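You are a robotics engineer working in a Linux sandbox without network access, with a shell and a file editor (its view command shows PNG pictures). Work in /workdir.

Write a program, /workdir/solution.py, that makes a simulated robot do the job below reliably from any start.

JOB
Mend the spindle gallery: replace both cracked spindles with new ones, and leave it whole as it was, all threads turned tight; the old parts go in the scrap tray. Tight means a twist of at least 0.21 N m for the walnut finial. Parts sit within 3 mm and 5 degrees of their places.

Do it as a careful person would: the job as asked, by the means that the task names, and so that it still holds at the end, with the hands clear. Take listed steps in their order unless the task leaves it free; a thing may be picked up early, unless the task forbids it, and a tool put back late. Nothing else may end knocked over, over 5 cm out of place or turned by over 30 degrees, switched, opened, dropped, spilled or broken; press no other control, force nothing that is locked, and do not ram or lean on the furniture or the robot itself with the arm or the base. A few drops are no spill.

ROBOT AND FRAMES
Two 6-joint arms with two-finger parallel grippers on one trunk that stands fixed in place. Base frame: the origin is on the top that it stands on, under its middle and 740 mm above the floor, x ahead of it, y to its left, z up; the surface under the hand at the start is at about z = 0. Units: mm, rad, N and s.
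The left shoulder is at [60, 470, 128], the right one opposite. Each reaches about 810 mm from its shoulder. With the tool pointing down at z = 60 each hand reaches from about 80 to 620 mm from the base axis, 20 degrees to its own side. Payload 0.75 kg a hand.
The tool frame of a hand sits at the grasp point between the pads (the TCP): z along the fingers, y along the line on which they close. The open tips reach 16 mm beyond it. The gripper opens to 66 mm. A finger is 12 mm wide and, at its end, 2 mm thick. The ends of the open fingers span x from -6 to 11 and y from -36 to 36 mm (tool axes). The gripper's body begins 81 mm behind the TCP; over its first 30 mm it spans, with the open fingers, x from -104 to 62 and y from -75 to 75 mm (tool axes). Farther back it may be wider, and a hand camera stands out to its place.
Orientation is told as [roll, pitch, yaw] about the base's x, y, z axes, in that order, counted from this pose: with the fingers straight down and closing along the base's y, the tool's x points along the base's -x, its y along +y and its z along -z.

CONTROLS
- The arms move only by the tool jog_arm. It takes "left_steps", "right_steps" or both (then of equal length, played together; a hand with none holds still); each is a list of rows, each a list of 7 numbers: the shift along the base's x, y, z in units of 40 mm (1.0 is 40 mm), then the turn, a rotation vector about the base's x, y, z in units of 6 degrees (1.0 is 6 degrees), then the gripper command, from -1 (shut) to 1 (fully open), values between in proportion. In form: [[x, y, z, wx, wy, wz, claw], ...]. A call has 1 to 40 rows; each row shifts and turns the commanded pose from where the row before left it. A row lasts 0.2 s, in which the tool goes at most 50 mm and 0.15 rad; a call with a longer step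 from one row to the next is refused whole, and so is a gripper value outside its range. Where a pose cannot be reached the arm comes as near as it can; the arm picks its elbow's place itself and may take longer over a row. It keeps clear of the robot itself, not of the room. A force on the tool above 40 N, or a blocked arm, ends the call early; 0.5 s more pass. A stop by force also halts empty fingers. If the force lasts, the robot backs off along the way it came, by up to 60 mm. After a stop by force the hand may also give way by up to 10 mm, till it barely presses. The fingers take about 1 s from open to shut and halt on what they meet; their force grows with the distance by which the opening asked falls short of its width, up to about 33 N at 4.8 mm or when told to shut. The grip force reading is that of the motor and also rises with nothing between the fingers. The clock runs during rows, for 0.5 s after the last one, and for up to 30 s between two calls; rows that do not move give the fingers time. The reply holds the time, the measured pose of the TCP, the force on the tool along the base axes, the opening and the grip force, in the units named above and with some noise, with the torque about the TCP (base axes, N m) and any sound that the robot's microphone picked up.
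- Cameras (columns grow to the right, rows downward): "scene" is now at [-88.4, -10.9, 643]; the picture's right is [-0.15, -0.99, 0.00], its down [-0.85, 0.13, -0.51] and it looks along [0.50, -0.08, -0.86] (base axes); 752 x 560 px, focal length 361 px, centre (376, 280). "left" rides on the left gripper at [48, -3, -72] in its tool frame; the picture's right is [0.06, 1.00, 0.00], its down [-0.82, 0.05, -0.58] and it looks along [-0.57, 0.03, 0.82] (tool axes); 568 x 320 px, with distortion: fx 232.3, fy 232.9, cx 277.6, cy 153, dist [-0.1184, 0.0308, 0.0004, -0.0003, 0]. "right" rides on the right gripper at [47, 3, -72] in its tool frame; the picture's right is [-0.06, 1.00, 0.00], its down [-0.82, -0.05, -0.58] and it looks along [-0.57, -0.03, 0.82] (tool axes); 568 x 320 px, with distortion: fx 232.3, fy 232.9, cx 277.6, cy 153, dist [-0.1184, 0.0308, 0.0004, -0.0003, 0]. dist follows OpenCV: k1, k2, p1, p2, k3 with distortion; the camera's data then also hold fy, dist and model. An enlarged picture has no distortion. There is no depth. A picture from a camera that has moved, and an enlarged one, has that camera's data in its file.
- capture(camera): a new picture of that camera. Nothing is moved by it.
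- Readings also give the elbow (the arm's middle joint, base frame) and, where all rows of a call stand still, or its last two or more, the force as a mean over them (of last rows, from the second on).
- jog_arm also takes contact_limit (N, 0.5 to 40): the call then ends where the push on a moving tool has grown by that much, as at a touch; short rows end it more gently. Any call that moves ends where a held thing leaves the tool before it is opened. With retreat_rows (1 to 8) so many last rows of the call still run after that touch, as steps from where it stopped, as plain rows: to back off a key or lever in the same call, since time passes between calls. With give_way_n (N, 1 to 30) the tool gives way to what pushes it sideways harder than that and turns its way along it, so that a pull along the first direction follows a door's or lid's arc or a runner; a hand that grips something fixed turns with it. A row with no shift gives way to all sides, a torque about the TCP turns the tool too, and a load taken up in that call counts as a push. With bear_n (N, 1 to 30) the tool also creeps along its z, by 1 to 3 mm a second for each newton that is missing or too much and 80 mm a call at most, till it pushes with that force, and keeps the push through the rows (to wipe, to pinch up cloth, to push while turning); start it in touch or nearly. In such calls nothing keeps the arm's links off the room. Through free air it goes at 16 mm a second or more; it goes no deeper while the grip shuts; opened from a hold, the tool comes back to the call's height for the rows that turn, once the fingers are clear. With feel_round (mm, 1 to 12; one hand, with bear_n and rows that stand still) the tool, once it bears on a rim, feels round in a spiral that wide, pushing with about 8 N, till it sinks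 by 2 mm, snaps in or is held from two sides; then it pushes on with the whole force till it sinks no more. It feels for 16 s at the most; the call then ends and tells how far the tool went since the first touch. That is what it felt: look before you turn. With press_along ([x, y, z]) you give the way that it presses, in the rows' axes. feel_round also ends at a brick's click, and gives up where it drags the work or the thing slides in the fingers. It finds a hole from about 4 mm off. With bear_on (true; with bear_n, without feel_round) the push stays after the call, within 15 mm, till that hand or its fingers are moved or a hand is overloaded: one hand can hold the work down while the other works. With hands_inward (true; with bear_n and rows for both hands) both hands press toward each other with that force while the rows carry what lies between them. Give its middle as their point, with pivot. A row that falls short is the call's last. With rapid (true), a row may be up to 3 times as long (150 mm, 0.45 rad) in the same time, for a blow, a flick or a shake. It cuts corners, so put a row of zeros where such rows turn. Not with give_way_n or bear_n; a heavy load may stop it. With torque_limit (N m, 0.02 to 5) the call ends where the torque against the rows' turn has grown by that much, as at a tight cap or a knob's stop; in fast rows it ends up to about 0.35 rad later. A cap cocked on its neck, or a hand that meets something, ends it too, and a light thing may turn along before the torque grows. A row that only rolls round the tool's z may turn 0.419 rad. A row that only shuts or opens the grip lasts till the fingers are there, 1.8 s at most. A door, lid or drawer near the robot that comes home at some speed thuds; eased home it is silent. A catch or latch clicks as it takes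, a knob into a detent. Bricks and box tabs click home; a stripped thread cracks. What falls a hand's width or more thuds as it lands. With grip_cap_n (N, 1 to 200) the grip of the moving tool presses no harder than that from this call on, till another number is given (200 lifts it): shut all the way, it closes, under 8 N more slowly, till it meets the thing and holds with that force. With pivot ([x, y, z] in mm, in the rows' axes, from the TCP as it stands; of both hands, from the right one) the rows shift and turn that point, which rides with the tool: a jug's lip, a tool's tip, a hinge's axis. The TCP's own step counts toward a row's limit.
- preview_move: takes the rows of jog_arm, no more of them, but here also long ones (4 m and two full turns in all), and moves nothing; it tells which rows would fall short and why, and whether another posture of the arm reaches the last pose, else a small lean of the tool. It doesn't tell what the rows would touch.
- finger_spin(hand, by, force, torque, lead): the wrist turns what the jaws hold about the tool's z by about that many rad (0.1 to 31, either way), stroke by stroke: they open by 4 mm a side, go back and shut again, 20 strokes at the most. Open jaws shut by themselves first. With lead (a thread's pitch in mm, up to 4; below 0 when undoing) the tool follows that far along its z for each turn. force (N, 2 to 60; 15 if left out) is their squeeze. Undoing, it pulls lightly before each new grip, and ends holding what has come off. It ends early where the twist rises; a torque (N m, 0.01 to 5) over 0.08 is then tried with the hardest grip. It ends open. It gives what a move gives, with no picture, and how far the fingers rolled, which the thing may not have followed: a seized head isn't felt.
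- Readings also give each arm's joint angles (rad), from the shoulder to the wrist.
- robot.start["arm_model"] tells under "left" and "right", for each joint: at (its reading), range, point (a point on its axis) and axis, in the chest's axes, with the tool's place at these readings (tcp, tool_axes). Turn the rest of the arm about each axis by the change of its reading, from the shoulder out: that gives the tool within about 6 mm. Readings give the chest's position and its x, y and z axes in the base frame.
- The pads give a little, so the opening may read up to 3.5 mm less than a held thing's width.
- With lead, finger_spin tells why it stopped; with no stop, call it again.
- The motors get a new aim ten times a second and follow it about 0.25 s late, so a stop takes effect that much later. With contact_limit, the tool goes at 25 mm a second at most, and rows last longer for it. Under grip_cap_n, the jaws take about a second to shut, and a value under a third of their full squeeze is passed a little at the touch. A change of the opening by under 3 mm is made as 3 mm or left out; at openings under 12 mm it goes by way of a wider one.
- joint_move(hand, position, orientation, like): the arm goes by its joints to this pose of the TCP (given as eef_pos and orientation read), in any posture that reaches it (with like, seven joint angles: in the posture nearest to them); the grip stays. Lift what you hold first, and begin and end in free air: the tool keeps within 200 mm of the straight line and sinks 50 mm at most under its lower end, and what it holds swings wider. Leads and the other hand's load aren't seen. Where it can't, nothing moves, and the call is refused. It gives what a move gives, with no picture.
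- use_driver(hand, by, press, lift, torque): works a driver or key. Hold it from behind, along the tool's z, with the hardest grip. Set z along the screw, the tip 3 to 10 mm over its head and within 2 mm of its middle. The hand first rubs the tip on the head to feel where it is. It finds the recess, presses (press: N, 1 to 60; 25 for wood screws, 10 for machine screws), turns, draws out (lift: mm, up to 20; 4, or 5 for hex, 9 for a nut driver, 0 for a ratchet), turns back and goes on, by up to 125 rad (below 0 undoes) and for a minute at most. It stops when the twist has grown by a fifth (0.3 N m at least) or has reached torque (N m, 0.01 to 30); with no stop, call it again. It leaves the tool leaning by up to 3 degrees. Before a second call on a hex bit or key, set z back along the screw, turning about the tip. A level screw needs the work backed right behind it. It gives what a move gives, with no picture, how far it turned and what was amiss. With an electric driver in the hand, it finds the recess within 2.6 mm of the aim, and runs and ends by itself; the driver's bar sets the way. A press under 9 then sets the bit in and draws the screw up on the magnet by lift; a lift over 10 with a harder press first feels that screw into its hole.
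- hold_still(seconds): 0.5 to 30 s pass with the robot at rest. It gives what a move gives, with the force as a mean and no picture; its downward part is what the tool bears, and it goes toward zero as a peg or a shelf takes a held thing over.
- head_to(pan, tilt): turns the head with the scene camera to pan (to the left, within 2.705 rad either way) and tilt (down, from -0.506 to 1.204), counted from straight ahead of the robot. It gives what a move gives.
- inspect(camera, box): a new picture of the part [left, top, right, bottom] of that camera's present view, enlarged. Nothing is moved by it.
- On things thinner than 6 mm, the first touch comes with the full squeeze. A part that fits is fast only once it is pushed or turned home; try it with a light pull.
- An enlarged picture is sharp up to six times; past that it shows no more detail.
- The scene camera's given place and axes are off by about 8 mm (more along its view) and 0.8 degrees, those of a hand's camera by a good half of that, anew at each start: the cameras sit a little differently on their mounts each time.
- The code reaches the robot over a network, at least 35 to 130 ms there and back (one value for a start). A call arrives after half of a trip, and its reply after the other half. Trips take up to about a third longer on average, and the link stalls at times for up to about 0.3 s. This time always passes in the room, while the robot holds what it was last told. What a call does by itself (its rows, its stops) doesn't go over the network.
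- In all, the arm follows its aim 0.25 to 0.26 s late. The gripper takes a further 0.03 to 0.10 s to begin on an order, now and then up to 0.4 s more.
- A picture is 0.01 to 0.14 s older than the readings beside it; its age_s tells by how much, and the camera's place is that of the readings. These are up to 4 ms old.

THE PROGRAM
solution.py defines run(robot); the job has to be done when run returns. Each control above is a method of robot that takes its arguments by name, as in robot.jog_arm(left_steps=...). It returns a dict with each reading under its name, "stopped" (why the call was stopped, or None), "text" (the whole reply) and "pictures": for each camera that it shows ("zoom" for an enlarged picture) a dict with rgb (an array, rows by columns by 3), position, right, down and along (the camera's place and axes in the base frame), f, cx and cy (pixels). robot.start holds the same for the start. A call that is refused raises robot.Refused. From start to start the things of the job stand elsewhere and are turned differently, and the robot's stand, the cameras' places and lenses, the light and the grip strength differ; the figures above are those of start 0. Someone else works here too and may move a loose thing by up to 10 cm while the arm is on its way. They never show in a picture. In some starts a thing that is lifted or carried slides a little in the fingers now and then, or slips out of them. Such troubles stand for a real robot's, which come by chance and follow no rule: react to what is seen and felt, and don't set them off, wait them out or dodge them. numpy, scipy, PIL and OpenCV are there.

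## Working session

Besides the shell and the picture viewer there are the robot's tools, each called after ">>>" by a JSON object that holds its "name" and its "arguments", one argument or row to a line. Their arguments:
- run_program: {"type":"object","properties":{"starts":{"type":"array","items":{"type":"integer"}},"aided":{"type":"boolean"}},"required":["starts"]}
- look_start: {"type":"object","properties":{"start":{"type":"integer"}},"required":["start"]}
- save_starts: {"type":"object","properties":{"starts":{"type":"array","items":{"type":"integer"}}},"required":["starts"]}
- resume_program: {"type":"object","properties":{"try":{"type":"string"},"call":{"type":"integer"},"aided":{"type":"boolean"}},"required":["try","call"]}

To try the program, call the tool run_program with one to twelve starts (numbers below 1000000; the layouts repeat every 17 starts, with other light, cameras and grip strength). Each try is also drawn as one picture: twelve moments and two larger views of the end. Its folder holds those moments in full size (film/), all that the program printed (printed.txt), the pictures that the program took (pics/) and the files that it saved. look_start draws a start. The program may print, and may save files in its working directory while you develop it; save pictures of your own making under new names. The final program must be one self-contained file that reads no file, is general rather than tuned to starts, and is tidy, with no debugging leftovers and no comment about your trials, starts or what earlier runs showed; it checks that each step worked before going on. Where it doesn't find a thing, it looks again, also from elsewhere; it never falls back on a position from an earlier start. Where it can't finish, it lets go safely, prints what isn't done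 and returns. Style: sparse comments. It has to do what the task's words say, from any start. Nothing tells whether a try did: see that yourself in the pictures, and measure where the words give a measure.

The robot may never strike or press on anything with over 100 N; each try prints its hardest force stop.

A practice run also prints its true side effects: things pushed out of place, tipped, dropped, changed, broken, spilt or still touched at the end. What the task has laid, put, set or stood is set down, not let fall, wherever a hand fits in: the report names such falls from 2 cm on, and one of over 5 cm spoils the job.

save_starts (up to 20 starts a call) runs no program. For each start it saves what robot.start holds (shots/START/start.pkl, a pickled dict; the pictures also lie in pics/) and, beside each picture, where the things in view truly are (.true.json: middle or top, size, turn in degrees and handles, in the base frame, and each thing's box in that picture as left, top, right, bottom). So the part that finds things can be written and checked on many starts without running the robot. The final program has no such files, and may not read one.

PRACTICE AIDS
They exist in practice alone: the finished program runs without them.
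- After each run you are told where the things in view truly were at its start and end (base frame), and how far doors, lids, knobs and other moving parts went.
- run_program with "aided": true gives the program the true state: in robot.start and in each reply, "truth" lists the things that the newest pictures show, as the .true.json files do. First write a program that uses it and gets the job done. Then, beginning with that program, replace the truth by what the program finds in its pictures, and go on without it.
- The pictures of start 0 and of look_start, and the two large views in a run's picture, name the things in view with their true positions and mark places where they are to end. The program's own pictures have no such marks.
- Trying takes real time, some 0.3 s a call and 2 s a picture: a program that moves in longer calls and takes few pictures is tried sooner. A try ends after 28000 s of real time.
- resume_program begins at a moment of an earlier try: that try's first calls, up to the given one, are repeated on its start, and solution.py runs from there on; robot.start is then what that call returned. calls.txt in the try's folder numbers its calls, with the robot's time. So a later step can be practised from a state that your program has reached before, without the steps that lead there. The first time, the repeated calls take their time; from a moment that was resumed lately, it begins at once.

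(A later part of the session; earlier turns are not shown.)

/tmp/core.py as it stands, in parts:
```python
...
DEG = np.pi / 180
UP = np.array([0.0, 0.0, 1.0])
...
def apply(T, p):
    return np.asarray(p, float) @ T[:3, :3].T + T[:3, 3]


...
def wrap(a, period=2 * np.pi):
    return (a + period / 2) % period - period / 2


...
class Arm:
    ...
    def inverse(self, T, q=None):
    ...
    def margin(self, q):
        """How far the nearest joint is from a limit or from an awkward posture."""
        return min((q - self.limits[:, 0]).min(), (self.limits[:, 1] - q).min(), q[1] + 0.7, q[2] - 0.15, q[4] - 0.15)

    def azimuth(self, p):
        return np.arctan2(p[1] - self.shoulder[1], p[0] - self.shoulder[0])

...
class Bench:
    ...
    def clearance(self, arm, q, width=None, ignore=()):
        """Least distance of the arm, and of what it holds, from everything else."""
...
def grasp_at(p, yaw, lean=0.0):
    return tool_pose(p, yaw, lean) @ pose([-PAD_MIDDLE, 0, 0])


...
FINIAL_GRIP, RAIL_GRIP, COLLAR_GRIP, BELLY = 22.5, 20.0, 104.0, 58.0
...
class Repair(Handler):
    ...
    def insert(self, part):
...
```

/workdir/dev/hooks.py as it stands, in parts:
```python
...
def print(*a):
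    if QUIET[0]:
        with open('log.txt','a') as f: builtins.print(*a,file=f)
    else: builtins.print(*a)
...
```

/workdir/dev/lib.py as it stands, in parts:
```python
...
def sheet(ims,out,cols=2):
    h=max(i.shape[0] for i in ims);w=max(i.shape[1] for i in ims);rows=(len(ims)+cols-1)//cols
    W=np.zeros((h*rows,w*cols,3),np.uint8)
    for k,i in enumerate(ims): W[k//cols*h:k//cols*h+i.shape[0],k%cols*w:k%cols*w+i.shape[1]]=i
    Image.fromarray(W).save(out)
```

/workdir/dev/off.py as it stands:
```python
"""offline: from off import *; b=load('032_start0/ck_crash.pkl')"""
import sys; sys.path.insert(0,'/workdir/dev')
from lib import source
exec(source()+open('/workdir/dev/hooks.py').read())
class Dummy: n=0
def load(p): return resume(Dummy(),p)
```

>>> {"name": "run_program", "arguments": {
  "starts": [0,1,2,3],
  "aided": true
}}

```text
start 0: the program ran to its end; ended at 909 s after 424 calls; force stops 0; side effects: none; picture: runs/040_start0/film.png
truly, at the start (base frame, mm): oak rail base middle [258.0, -34.0, 77.0], turned -51.0 degrees; oak spindle middle [178.0, 64.0, 78.0], turned -51.0 degrees; oak spindle middle [205.0, 232.0, 70.0], turned -90.0 degrees; oak spindle middle [231.0, -1.0, 78.0], turned -51.0 degrees; oak spindle middle [205.0, 182.0, 70.0], turned -90.0 degrees; oak spindle middle [311.0, -99.0, 78.0], turned -51.0 degrees; oak spindle middle [337.0, -131.0, 78.0], turned -51.0 degrees; oak handrail middle [258.0, -34.0, 135.0], turned -51.0 degrees; walnut finial middle [258.0, -34.0, 161.0], turned -51.0 degrees; cracked spindle middle [205.0, 31.0, 78.0], turned -51.0 degrees; cracked spindle middle [284.0, -66.0, 78.0], turned -51.0 degrees; scrap tray top [319.0, -339.0, 4.0], turned -102.0 degrees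; spindle holder middle [274.0, 207.0, 11.0], turned -90.0 degrees; leaflet middle [571.0, 58.0, 133.0], turned -106.0 degrees; scrap tray middle [319.0, -339.0, 15.0], turned -102.0 degrees
truly, at the end (base frame, mm): oak rail base middle [251.0, -42.0, 77.0], turned -52.0 degrees; oak spindle middle [173.0, 57.0, 78.0], turned -52.0 degrees; oak spindle middle [276.0, -76.0, 78.0], turned -88.0 degrees; oak spindle middle [225.0, -9.0, 78.0], turned -52.0 degrees; oak spindle middle [199.0, 24.0, 78.0], turned -105.0 degrees; oak spindle middle [302.0, -108.0, 78.0], turned -52.0 degrees; oak spindle middle [328.0, -142.0, 78.0], turned -52.0 degrees; oak handrail middle [251.0, -42.0, 135.0], turned -52.0 degrees; walnut finial middle [251.0, -42.0, 161.0], turned -143.0 degrees; cracked spindle middle [317.0, -362.0, 13.0], turned -102.0 degrees; cracked spindle middle [327.0, -320.0, 13.0], turned -102.0 degrees; scrap tray top [323.0, -338.0, 4.0], turned -102.0 degrees; scrap tray middle [323.0, -338.0, 15.0], turned -102.0 degrees; walnut brace middle [333.0, 575.0, 18.0], turned -90.0 degrees; walnut brace middle [295.0, 575.0, 18.0], turned -90.0 degrees; walnut brace middle [371.0, 575.0, 18.0], turned -90.0 degrees

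start 1: the program ran to its end; ended at 954 s after 457 calls; force stops 0; side effects: none; picture: runs/040_start1/film.png
truly, at the start (base frame, mm): oak rail base middle [323.0, -38.0, 77.0], turned -128.0 degrees; oak spindle middle [401.0, 62.0, 78.0], turned -128.0 degrees; oak spindle middle [280.0, 292.0, 70.0], turned -99.0 degrees; oak spindle middle [349.0, -5.0, 78.0], turned -128.0 degrees; oak spindle middle [272.0, 243.0, 70.0], turned -99.0 degrees; oak spindle middle [271.0, -104.0, 78.0], turned -128.0 degrees; oak spindle middle [245.0, -137.0, 78.0], turned -128.0 degrees; oak handrail middle [323.0, -38.0, 135.0], turned -128.0 degrees; walnut finial middle [323.0, -38.0, 161.0], turned -128.0 degrees; cracked spindle middle [375.0, 29.0, 78.0], turned -128.0 degrees; cracked spindle middle [297.0, -71.0, 78.0], turned -128.0 degrees; scrap tray top [300.0, -309.0, 4.0], turned -120.0 degrees; spindle holder middle [344.0, 256.0, 11.0], turned -99.0 degrees; scrap tray middle [300.0, -309.0, 15.0], turned -120.0 degrees; leaflet middle [621.0, -6.0, 133.0], turned -88.0 degrees
truly, at the end (base frame, mm): oak rail base middle [311.0, -56.0, 77.0], turned -128.0 degrees; oak spindle middle [390.0, 43.0, 78.0], turned -129.0 degrees; oak spindle middle [363.0, 10.0, 78.0], turned -146.0 degrees; oak spindle middle [337.0, -23.0, 78.0], turned -128.0 degrees; oak spindle middle [285.0, -89.0, 78.0], turned -146.0 degrees; oak spindle middle [259.0, -122.0, 78.0], turned -129.0 degrees; oak spindle middle [233.0, -154.0, 78.0], turned -128.0 degrees; oak handrail middle [311.0, -56.0, 135.0], turned 51.0 degrees; walnut finial middle [311.0, -56.0, 161.0], turned 145.0 degrees; cracked spindle middle [290.0, -328.0, 13.0],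 turned 60.0 degrees; cracked spindle middle [311.0, -292.0, 13.0], turned -120.0 degrees; scrap tray top [302.0, -306.0, 4.0], turned -120.0 degrees; scrap tray middle [302.0, -306.0, 15.0], turned -120.0 degrees; walnut brace middle [333.0, 575.0, 18.0], turned -90.0 degrees; walnut brace middle [295.0, 575.0, 18.0], turned -90.0 degrees; walnut brace middle [371.0, 575.0, 18.0], turned -90.0 degrees

start 2: the program ran to its end; ended at 515 s after 225 calls; force stops 0; side effects: gallery spindle is still touched; picture: runs/040_start2/film.png
truly, at the start (base frame, mm): oak rail base middle [260.0, 6.0, 77.0], turned -104.0 degrees; oak spindle middle [291.0, 128.0, 78.0], turned -104.0 degrees; oak spindle middle [188.0, 293.0, 70.0], turned -64.0 degrees; oak spindle middle [270.0, 47.0, 78.0], turned -104.0 degrees; oak spindle middle [209.0, 248.0, 70.0], turned -64.0 degrees; oak spindle middle [240.0, -76.0, 78.0], turned -104.0 degrees; oak spindle middle [230.0, -117.0, 78.0], turned -104.0 degrees; oak handrail middle [260.0, 6.0, 135.0], turned -104.0 degrees; walnut finial middle [260.0, 6.0, 161.0], turned -104.0 degrees; cracked spindle middle [280.0, 87.0, 78.0], turned -104.0 degrees; cracked spindle middle [250.0, -35.0, 78.0], turned -104.0 degrees; scrap tray top [202.0, -301.0, 4.0], turned -97.0 degrees; leaflet middle [538.0, -33.0, 133.0], turned -81.0 degrees; spindle holder middle [261.0, 300.0, 11.0], turned -64.0 degrees; scrap tray middle [202.0, -301.0, 15.0], turned -97.0 degrees
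truly, at the end (base frame, mm): oak rail base middle [257.0, 14.0, 77.0], turned -103.0 degrees; oak spindle middle [284.0, 137.0, 78.0], turned -103.0 degrees; oak spindle middle [276.0, 96.0, 126.0], turned -81.0 degrees; oak spindle middle [266.0, 55.0, 78.0], turned -103.0 degrees; oak spindle middle [209.0, 249.0, 70.0], turned -65.0 degrees; oak spindle middle [238.0, -67.0, 78.0], turned -103.0 degrees; oak spindle middle [229.0, -108.0, 78.0], turned -103.0 degrees; oak handrail middle [444.0, 364.0, 9.0], turned 110.0 degrees; walnut finial middle [163.0, 156.0, 17.0], turned 29.0 degrees; cracked spindle middle [200.0, -319.0, 13.0], turned 83.0 degrees; cracked spindle middle [207.0, -274.0, 13.0], turned 85.0 degrees; scrap tray top [204.0, -300.0, 4.0], turned -97.0 degrees; spindle holder middle [260.0, 301.0, 11.0], turned -65.0 degrees; leaflet middle [538.0, -33.0, 133.0], turned -81.0 degrees; scrap tray middle [204.0, -300.0, 15.0], turned -97.0 degrees
FAILED 225 Trouble('the gallery is not where it was') ['work', 'insert', 'watch', 'find']

start 3: the program ran to its end; ended at 441 s after 194 calls; force stops 0; side effects: none; picture: runs/040_start3/film.png
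truly, at the start (base frame, mm): oak rail base middle [284.0, 63.0, 77.0], turned -62.0 degrees; oak spindle middle [226.0, 174.0, 78.0], turned -62.0 degrees; oak spindle middle [134.0, 346.0, 70.0], turned -82.0 degrees; oak spindle middle [265.0, 100.0, 78.0], turned -62.0 degrees; oak spindle middle [140.0, 296.0, 70.0], turned -82.0 degrees; oak spindle middle [323.0, -12.0, 78.0], turned -62.0 degrees; oak spindle middle [343.0, -49.0, 78.0], turned -62.0 degrees; oak handrail middle [284.0, 63.0, 135.0], turned -62.0 degrees; walnut finial middle [284.0, 63.0, 161.0], turned -62.0 degrees; cracked spindle middle [245.0, 137.0, 78.0], turned -62.0 degrees; cracked spindle middle [304.0, 26.0, 78.0], turned -62.0 degrees; scrap tray top [228.0, -263.0, 4.0], turned -112.0 degrees; spindle holder middle [206.0, 330.0, 11.0], turned -82.0 degrees; scrap tray middle [228.0, -263.0, 15.0], turned -112.0 degrees; leaflet middle [525.0, -5.0, 133.0], turned -88.0 degrees
truly, at the end (base frame, mm): oak rail base middle [279.0, 71.0, 77.0], turned -62.0 degrees; oak spindle middle [220.0, 182.0, 78.0], turned -62.0 degrees; oak spindle middle [134.0, 346.0, 70.0], turned -82.0 degrees; oak spindle middle [259.0, 108.0, 78.0], turned -62.0 degrees; oak spindle middle [140.0, 296.0, 70.0], turned -82.0 degrees; oak spindle middle [319.0, -3.0, 78.0], turned -62.0 degrees; oak spindle middle [339.0, -40.0, 78.0], turned -62.0 degrees; oak handrail middle [401.0, 312.0, 9.0], turned 60.0 degrees; walnut finial middle [509.0, 333.0, 17.0], turned -122.0 degrees; cracked spindle middle [231.0, -243.0, 13.0], turned 68.0 degrees; cracked spindle middle [213.0, -284.0, 13.0], turned -112.0 degrees; scrap tray top [227.0, -269.0, 4.0], turned -112.0 degrees; scrap tray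 middle [227.0, -269.0, 15.0], turned -112.0 degrees; spindle holder middle [206.0, 330.0, 11.0], turned -82.0 degrees; walnut brace middle [271.0, 625.0, 18.0], turned -90.0 degrees; walnut brace middle [233.0, 625.0, 18.0], turned -90.0 degrees
FAILED 194 Trouble('the left hand has no room or no reach there') ['work', 'take_spare', 'choose']
```

```bash
cd /workdir; grep -v "^  fit\|CHECKP\|   miss\|^ #" runs/040_start0/log.txt | cut -c1-170; echo; tail -32 runs/040_start2/log.txt | cut -c1-170
```

```text
   spares [0.93 0.98 0.01 0.03 0.03 0.01 0.01 0.02]
STEP unscrew 7
   stroke 0.20 [257.96 -33.46   0.  ] -50.1 [-0.22 -0.09 -0.05] -0.99
   stroke 1.22 [257.   -35.26   0.  ] -49.9 [ 0.2  -0.09 -0.06] -2.69
   stroke 2.26 [255.56 -37.48   0.  ] -49.4 [ 0.16 -0.09 -0.06] -2.69
   stroke 3.31 [255.4  -37.86   0.  ] -49.4 [ 0.04  0.15 -0.06] -2.69
   stroke 4.36 [255.09 -38.16   0.  ] -49.5 [ 0.1   0.03 -0.04] -2.69
   stroke 5.42 [254.77 -38.72   0.  ] -49.3 [-0.23  0.18 -0.06] -2.69
   stroke 6.49 [254.67 -39.07   0.  ] -49.4 [-0.29  0.14 -0.07] -2.69
   stroke 7.56 [254.67 -38.92  -0.  ] -49.4 [ 0.05  0.02 -0.07] -2.69
   pull 7.361885356806567 14.619696348242599 7.803941748692296 [254.87 -38.44   0.03]
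STEP set_finial_aside 90
   spot [ 150. -210.    0.] 29.999999999999996
   down [ 151.24 -207.11   -0.69]
STEP take_rail 103
STEP put_aside 115
   spot [ 190. -120.    0.] -50.00000000000001
   down [ 190.47 -119.09    0.37]
STEP find_cracked 128
   warmth [0.99 0.72 1.12 0.68 1.05 1.02]
STEP pull 130
STEP hand_over 141
   meet ((250, -40, 240), -1.5707963267948966, 0.7853981633974483)
STEP scrap 154
   down [-21.52   0.83  14.61]
STEP pull 164
STEP hand_over 175
   meet ((250, -40, 240), -1.5707963267948966, 0.7853981633974483)
STEP scrap 188
   down [18.18  2.15 14.26]
STEP take_spare 198
STEP insert 208
   lower spindle 10.0 0 [-0.29 -0.08 12.15] [-0.27 -0.28  5.6 ] tilt 0.4
   in slot [-82.75  -0.09  19.66] 0.3848985961558265
STEP take_spare 234
STEP insert 244
   lower spindle 10.0 0 [ 0.39  0.08 12.9 ] [-0.42  0.03  3.41] tilt 0.0
   in slot [42.65 -0.67 20.18] 0.19648281728308753
STEP take_rail 271
STEP seat_rail 281
   lower handrail 28.0 0 [-0.38 -0.29 30.17] [-0.42 -0.25 23.64] tilt 0.0
   lower handrail 10.0 0 [-0.23 -0.26 12.91] [-0.23  0.12  5.29] tilt 0.2
   down [ -0.29  -0.05 126.15] -0.17381196602242593 0.3293205159148257
    TRUE oak rail base [255.0, -38.0, 77.0] -50.0 0
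    TRUE oak handrail [255.0, -37.0, 135.0] -50.0 0
STEP take_finial 313
STEP start_thread 322
   lower finial 10.0 0 [ 0.06 -0.02 12.57] [ 0.71 -0.53  5.65] tilt 1.5
    TRUE oak rail base [256.0, -37.0, 77.0] -50.0 0
    TRUE walnut finial [256.0, -37.0, 167.0] -74.0 0
STEP screw_down 335
   stroke 5.22 [253.55 -38.65  -0.  ] -49.9 [ 0.28 -0.17  0.05] 2.69
   stroke 4.11 [252.84 -39.85  -0.  ] -50.3 [ 0.15 -0.19  0.04] 2.69
   stroke 3.00 [252.47 -40.09  -0.  ] -50.4 [-0.13  0.07  0.04] 2.70
   stroke 1.89 [251.45 -41.24  -0.  ] -50.7 [ 0.26 -0.26  0.02] 2.69
   stroke 0.82 [250.77 -41.94  -0.  ] -50.9 [ 0.38 -0.07  0.01] 2.70
   stroke -0.28 [250.32 -42.08  -0.  ] -50.7 [-0.22  0.18  0.19] 2.69
   stroke -0.33 [249.82 -43.41  -0.  ] -51.4 [-0.15  0.14 -0.19] -2.64
   twist 0.02 [-0.26  0.15  0.18] 30.9
   twist 0.05 [-0.09 -0.1   0.26] 30.9
   twist 0.09 [-0.27  0.15  0.19] 30.9
   twist 0.13 [-0.26  0.21  0.27] 30.9
   twist 0.18 [-0.28  0.18  0.26] 30.9
   twist 0.20 [-0.13 -0.13  0.31] 30.9
   twist 0.25 [-0.3   0.24  0.34] 30.9
   twist 0.28 [-0.22 -0.01  0.39] 31.2

  fit 52 ['right'] scrap t 110/1.00 spindle 264/0.92 z 2.6
   down [20.18 -0.01 13.78]
STEP take_spare 208
CHECKPOINT 208_take_spare call 208
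  fit 53 ['left '] holder 135/0.99 spindle 129/0.84 z 0.7
  fit 54 ['left '] holder 120/0.98 spindle 162/0.84 z 0.6
  fit 55 ['left '] holder 120/0.98 spindle 186/0.87 z 1.2
   miss [ 0.57  1.18 -0.76] [ 0.1  -0.11 -0.34]
STEP insert 220
CHECKPOINT 220_insert call 220
  fit 56 ['left '] gallery 70/0.83 spindle 155/0.73 z 0.8
  fit 57 ['left ', 'left z'] gallery 153/0.87 spindle 355/0.59 z 0.6
  fit 58 ['left ', 'left z'] gallery 150/0.89 spindle 357/0.59 z 1.1
CHECKPOINT crash call 225
Traceback (most recent call last):
  File "solution.py", line 1825, in staged
    for s in stages: s(b)
                     ~^^^
  File "solution.py", line 1747, in work
    step[0](*step[1:])
    ~~~~~~~^^^^^^^^^^^
  File "solution.py", line 1696, in insert
    watch()
    ~~~~~^^
  File "solution.py", line 1690, in watch
    self.find(arm, self.base, apply(part.world, grid((-45, 45), (-45, 45), (0, 20))))
    ~~~~~~~~~^^^^^^^^^^^^^^^^^^^^^^^^^^^^^^^^^^^^^^^^^^^^^^^^^^^^^^^^^^^^^^^^^^^^^^^^
  File "solution.py", line 1140, in find
    raise Trouble(f"the {thing.name} is not where it was")
<run_path>.Trouble: the gallery is not where it was

FAILED 225 Trouble('the gallery is not where it was') ['work', 'insert', 'watch', 'find']
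```

View /workdir/runs/040_start0/film.png

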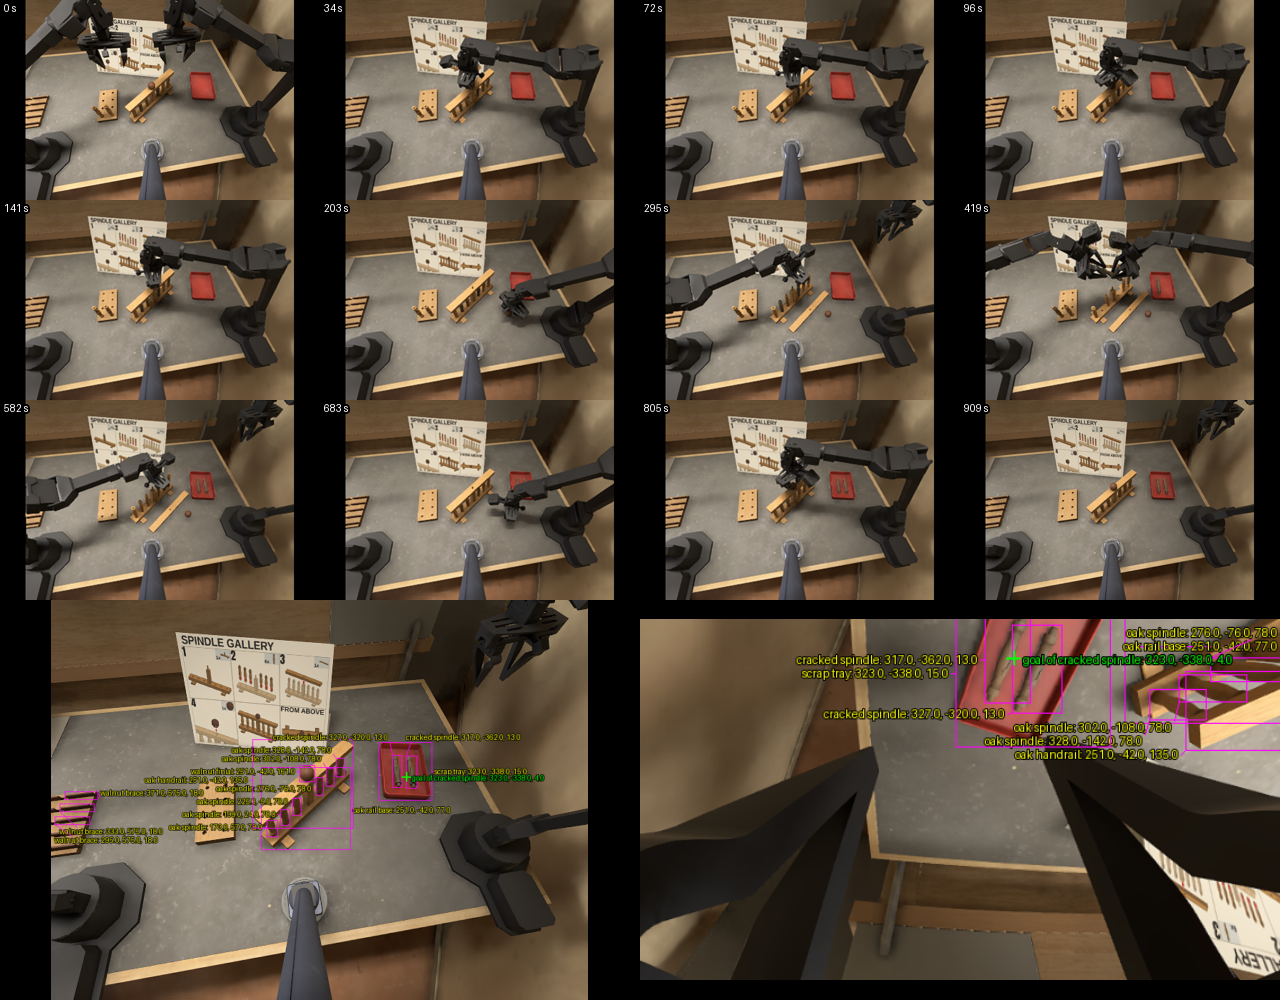

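```bash
cd /workdir && python3 - <<'E'
import sys; sys.path.insert(0,'dev')
from lib import *
ims=[np.array(Image.open(f'runs/040_start2/fit{n}.jpg').convert('RGB')) for n in ('056_0','057_0','057_1','055_0')]
sheet(ims,'/tmp/s.png',2)
E
grep -h "  fit" runs/040_start[0-3]/log.txt | awk '{for(i=1;i<=NF;i++) if($i ~ /\//){split($i,a,"/"); k=$(i-1); n[k]++; s[k]+=a[2]; if(a[2]<0.65) l[k]++}} END{for(k in n) print k,n[k],s[k]/n[k],l[k]}'
```

```text
spindle 244 0.61832 77
finial 111 0.933423 1
handrai 138 0.928261 
leaflet 4 0.99 
gallery 185 0.872 5
holder 27 0.961111 
t 18 0.844444 2
fingers 8 0.99625 
```

View /tmp/s.png

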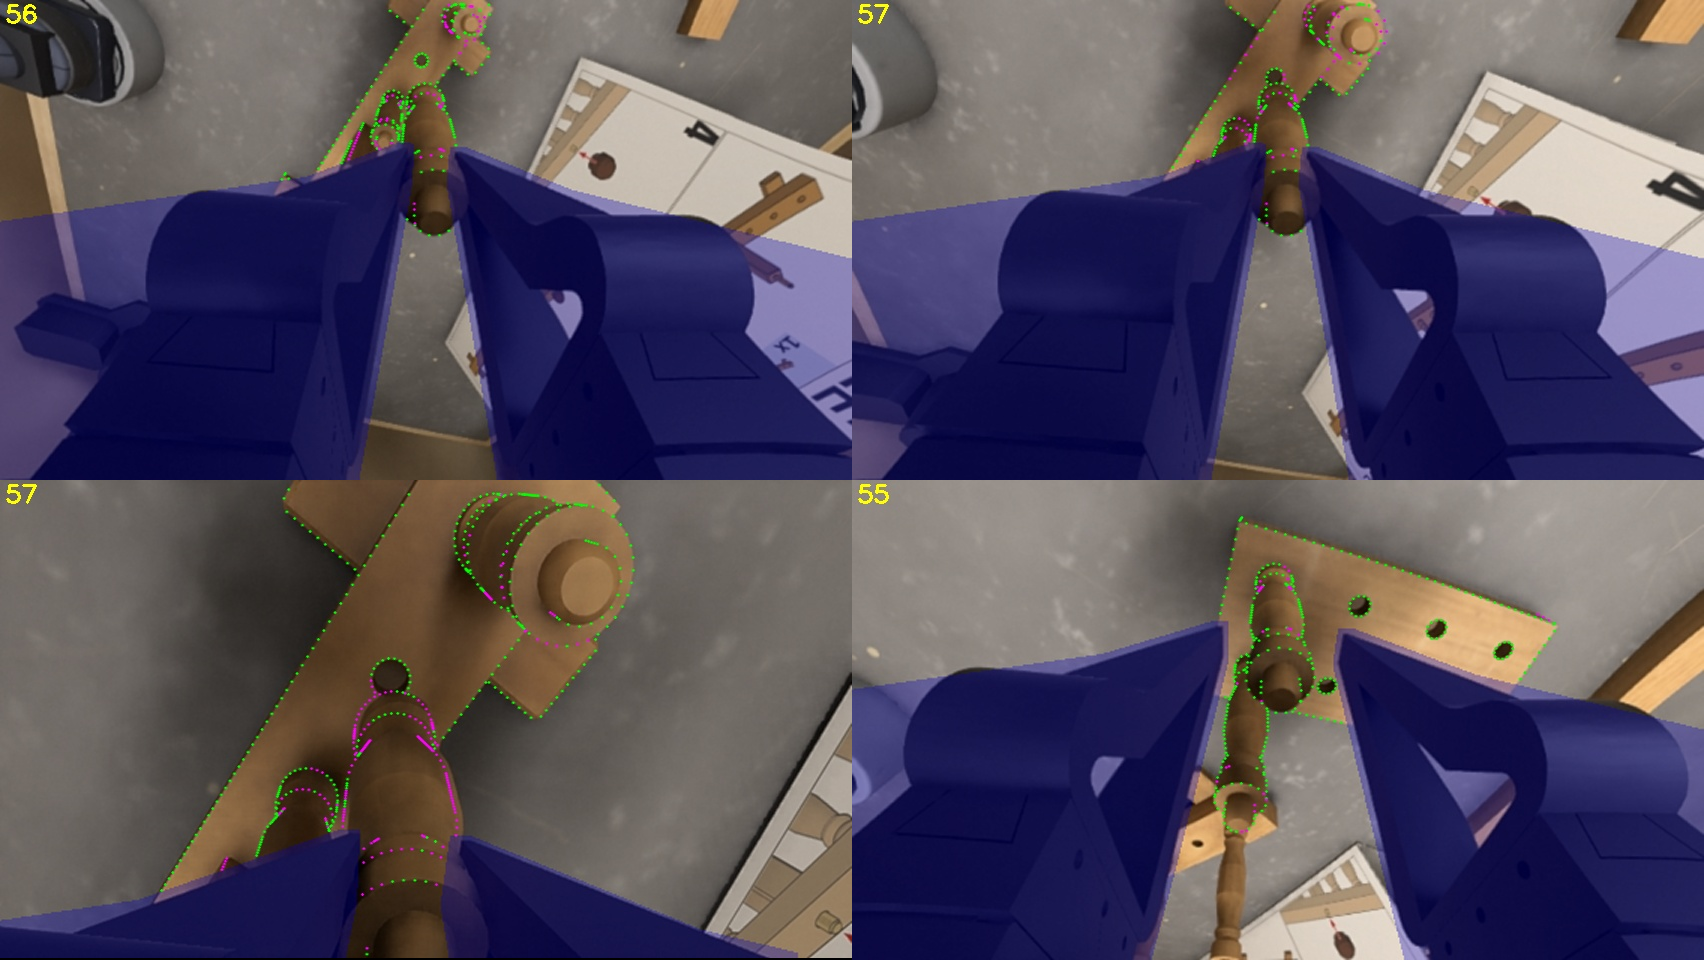

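```bash
cd /workdir/dev && cat > /tmp/t.py <<'E'
from off import *
b=load('040_start3/ck_crash.pkl'); a=b.left
for s in b.spares:
    p=apply(s.world,UP*COLLAR_GRIP); print(p,np.linalg.norm((p-a.shoulder)[:2]))
    for dy,lean in ((0,0),(90,0),(150,0),(150,10),(150,20),(150,30),(0,-10),(0,-20)):
      for up in (0,25,135):
        T=grasp_at(p+UP*up,a.azimuth(p)+dy*DEG,lean*DEG); q=a.inverse(T)-a.error; q[5]=wrap(q[5])
        print(dy,lean,up,q,'m %.2f'%a.margin(q),'c %.0f'%b.clearance(a,q,36,[s]))
E
python3 /tmp/t.py 2>&1 || (cp /tmp/t.py t_.py && python3 t_.py); for s in 1 2 3; do grep  "lower\|in slot\|down\|warmth\|twist\|pull \|carried" ../runs/040_start$s/log.txt | grep -v "STEP\|CHECK\|^ #" | cut -c1-150; done
```

```text
Traceback (most recent call last):
  File "/tmp/t.py", line 1, in <module>
    from off import *
ModuleNotFoundError: No module named 'off'
[135.28 342.23 116.  ] 148.572844445937
0 0 0 [ 1.07 -0.65  2.52 -0.08  1.27  0.03] m 0.05 c 4
0 0 25 [ 1.07 -0.67  2.45 -0.08  1.37  0.03] m 0.03 c 29
0 0 135 [ 1.07 -0.67  2.08 -0.08  1.74  0.03] m 0.03 c 60
90 0 0 [ 1.05 -0.66  2.53 -0.08  1.28  1.59] m 0.04 c 8
90 0 25 [ 1.05 -0.68  2.46 -0.08  1.38  1.59] m 0.02 c 17
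90 0 135 [ 1.05 -0.68  2.09 -0.08  1.75  1.59] m 0.02 c 60
150 0 0 [ 1.06 -0.67  2.53 -0.08  1.28  2.64] m 0.03 c 12
150 0 25 [ 1.06 -0.69  2.46 -0.08  1.38  2.64] m 0.01 c 22
150 0 135 [ 1.06 -0.69  2.09 -0.08  1.75  2.64] m 0.01 c 60
150 10 0 [ 1.16 -0.53  2.47 -0.16  1.38  2.76] m 0.17 c 23
150 10 25 [ 1.16 -0.56  2.4  -0.16  1.47  2.75] m 0.14 c 28
150 10 135 [ 1.16 -0.59  2.04 -0.16  1.85  2.73] m 0.11 c 60
150 20 0 [ 1.23 -0.4   2.41 -0.2   1.47  2.84] m 0.11 c 27
150 20 25 [ 1.23 -0.44  2.34 -0.2   1.57  2.83] m 0.11 c 34
150 20 135 [ 1.23 -0.49  2.01 -0.21  1.95  2.78] m 0.11 c 60
150 30 0 [ 1.28 -0.27  2.35 -0.24  1.57  2.9 ] m 0.07 c 21
150 30 25 [ 1.28 -0.31  2.29 -0.24  1.67  2.88] m 0.07 c 35
150 30 135 [ 1.28 -0.39  1.98 -0.26  2.05  2.81] m 0.07 c 60
0 -10 0 [ 1.07 -0.5   2.45 -0.08  1.38  0.03] m 0.20 c 15
0 -10 25 [ 1.07 -0.53  2.38 -0.08  1.47  0.03] m 0.17 c 31
0 -10 135 [ 1.07 -0.56  2.03 -0.08  1.86  0.03] m 0.14 c 60
0 -20 0 [ 1.07 -0.36  2.38 -0.08  1.48  0.03] m 0.27 c 16
0 -20 25 [ 1.07 -0.39  2.32 -0.08  1.58  0.03] m 0.27 c 30
0 -20 135 [ 1.07 -0.45  1.99 -0.08  1.96  0.03] m 0.24 c 60
[141.66 292.64 116.  ] 195.5247694035311
0 0 0 [ 1.17 -0.46  2.41 -0.08  1.2   0.03] m 0.17 c 29
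0 0 25 [ 1.17 -0.49  2.34 -0.08  1.3   0.03] m 0.17 c 34
0 0 135 [ 1.17 -0.52  1.99 -0.08  1.68  0.03] m 0.17 c 60
90 0 0 [ 1.16 -0.47  2.41 -0.08  1.2   1.59] m 0.19 c 9
90 0 25 [ 1.16 -0.5   2.35 -0.08  1.3   1.59] m 0.19 c 21
90 0 135 [ 1.16 -0.53  2.   -0.08  1.68  1.59] m 0.17 c 60
150 0 0 [ 1.16 -0.47  2.42 -0.08  1.2   2.64] m 0.18 c 27
150 0 25 [ 1.16 -0.51  2.35 -0.08  1.3   2.64] m 0.18 c 34
150 0 135 [ 1.16 -0.53  2.   -0.08  1.68  2.64] m 0.17 c 60
150 10 0 [ 1.24 -0.36  2.34 -0.16  1.32  2.75] m 0.10 c 28
150 10 25 [ 1.24 -0.39  2.28 -0.16  1.42  2.74] m 0.10 c 32
150 10 135 [ 1.24 -0.43  1.94 -0.16  1.8   2.71] m 0.10 c 60
150 20 0 [ 1.3  -0.24  2.27 -0.21  1.44  2.82] m 0.04 c 28
150 20 25 [ 1.3  -0.27  2.21 -0.21  1.54  2.81] m 0.04 c 30
150 20 135 [ 1.3  -0.33  1.89 -0.22  1.91  2.75] m 0.04 c 60
150 30 0 [ 1.34 -0.12  2.2  -0.25  1.56  2.87] m -0.00 c 26
150 30 25 [ 1.34 -0.16  2.15 -0.26  1.65  2.85] m -0.00 c 30
150 30 135 [ 1.34 -0.23  1.85 -0.28  2.03  2.78] m -0.00 c 60
0 -10 0 [ 1.17 -0.32  2.32 -0.08  1.33  0.03] m 0.17 c 30
0 -10 25 [ 1.17 -0.36  2.25 -0.08  1.43  0.03] m 0.17 c 32
0 -10 135 [ 1.17 -0.4   1.92 -0.08  1.81  0.03] m 0.17 c 60
0 -20 0 [ 1.17 -0.2   2.23 -0.08  1.46  0.03] m 0.17 c 21
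0 -20 25 [ 1.17 -0.23  2.18 -0.08  1.55  0.03] m 0.17 c 30
0 -20 135 [ 1.17 -0.29  1.86 -0.08  1.93  0.03] m 0.17 c 60
   pull 7.628951874291687 13.926135018851284 7.289038983527973 [325.09 -43.94   0.64]
   down [ 140.01 -217.06   -1.47]
   down [ 462.34 -398.69   -0.19]
   warmth [0.94 0.56 0.96 0.51 0.87 0.8 ]
   down [-22.34   0.61  15.08]
   down [19.22  0.73 15.16]
   lower spindle 10.0 0 [ 0.16  0.05 12.85] [0.18 0.18 3.67] tilt 0.1
   in slot [-84.27   0.35  19.88] 0.19089554245901855
   lower spindle 10.0 0 [-0.37 -0.   12.04] [ 0.43 -0.01  6.97] tilt 0.2
   in slot [41.98  0.81 20.05] 0.2504340289630438
   lower handrail 28.0 0 [ 0.51  0.72 30.68] [ 0.54 -0.3  24.67] tilt 0.4
   lower handrail 10.0 0 [-0.09 -0.15 12.32] [-0.04 -0.33  2.57] tilt 0.1
   down [  0.29   0.27 126.24] -0.017096758271122604 0.21164706543173473
   lower finial 10.0 0 [-0.12  0.07 13.48] [-0.31 -1.59  4.91] tilt 1.9
   twist 0.02 [-0.16  0.07  0.16] 31.6
   twist 0.06 [-0.24  0.14  0.19] 31.6
   twist 0.10 [0.   0.08 0.26] 31.6
   twist 0.13 [-0.04  0.04  0.27] 31.2
   twist 0.18 [-0.03  0.08  0.28] 31.2
   twist 0.21 [0.   0.07 0.28] 31.2
   twist 0.25 [-0.03  0.02  0.37] 31.2
   twist 0.29 [-0.15  0.2   0.42] 31.6
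   pull 7.876817398406416 15.823363264456447 8.916581253694375 [258.59  17.41   1.62]
   down [161.76 157.86  -1.12]
   down [444.23 369.75  -2.35]
   warmth [1.02 0.64 1.03 0.62 0.98 0.96]
   down [-22.43   1.55  14.48]
   down [20.18 -0.01 13.78]
   pull 7.75301555922519 16.67058988586419 9.493534658762115 [278.47  66.39   0.35]
   down [510.89 329.66   3.21]
   down [401.82 309.72   2.51]
   warmth [0.91 0.52 0.93 0.54 0.91 0.91]
   down [-21.12   1.23  16.48]
   down [19.27  0.64 17.71]
```

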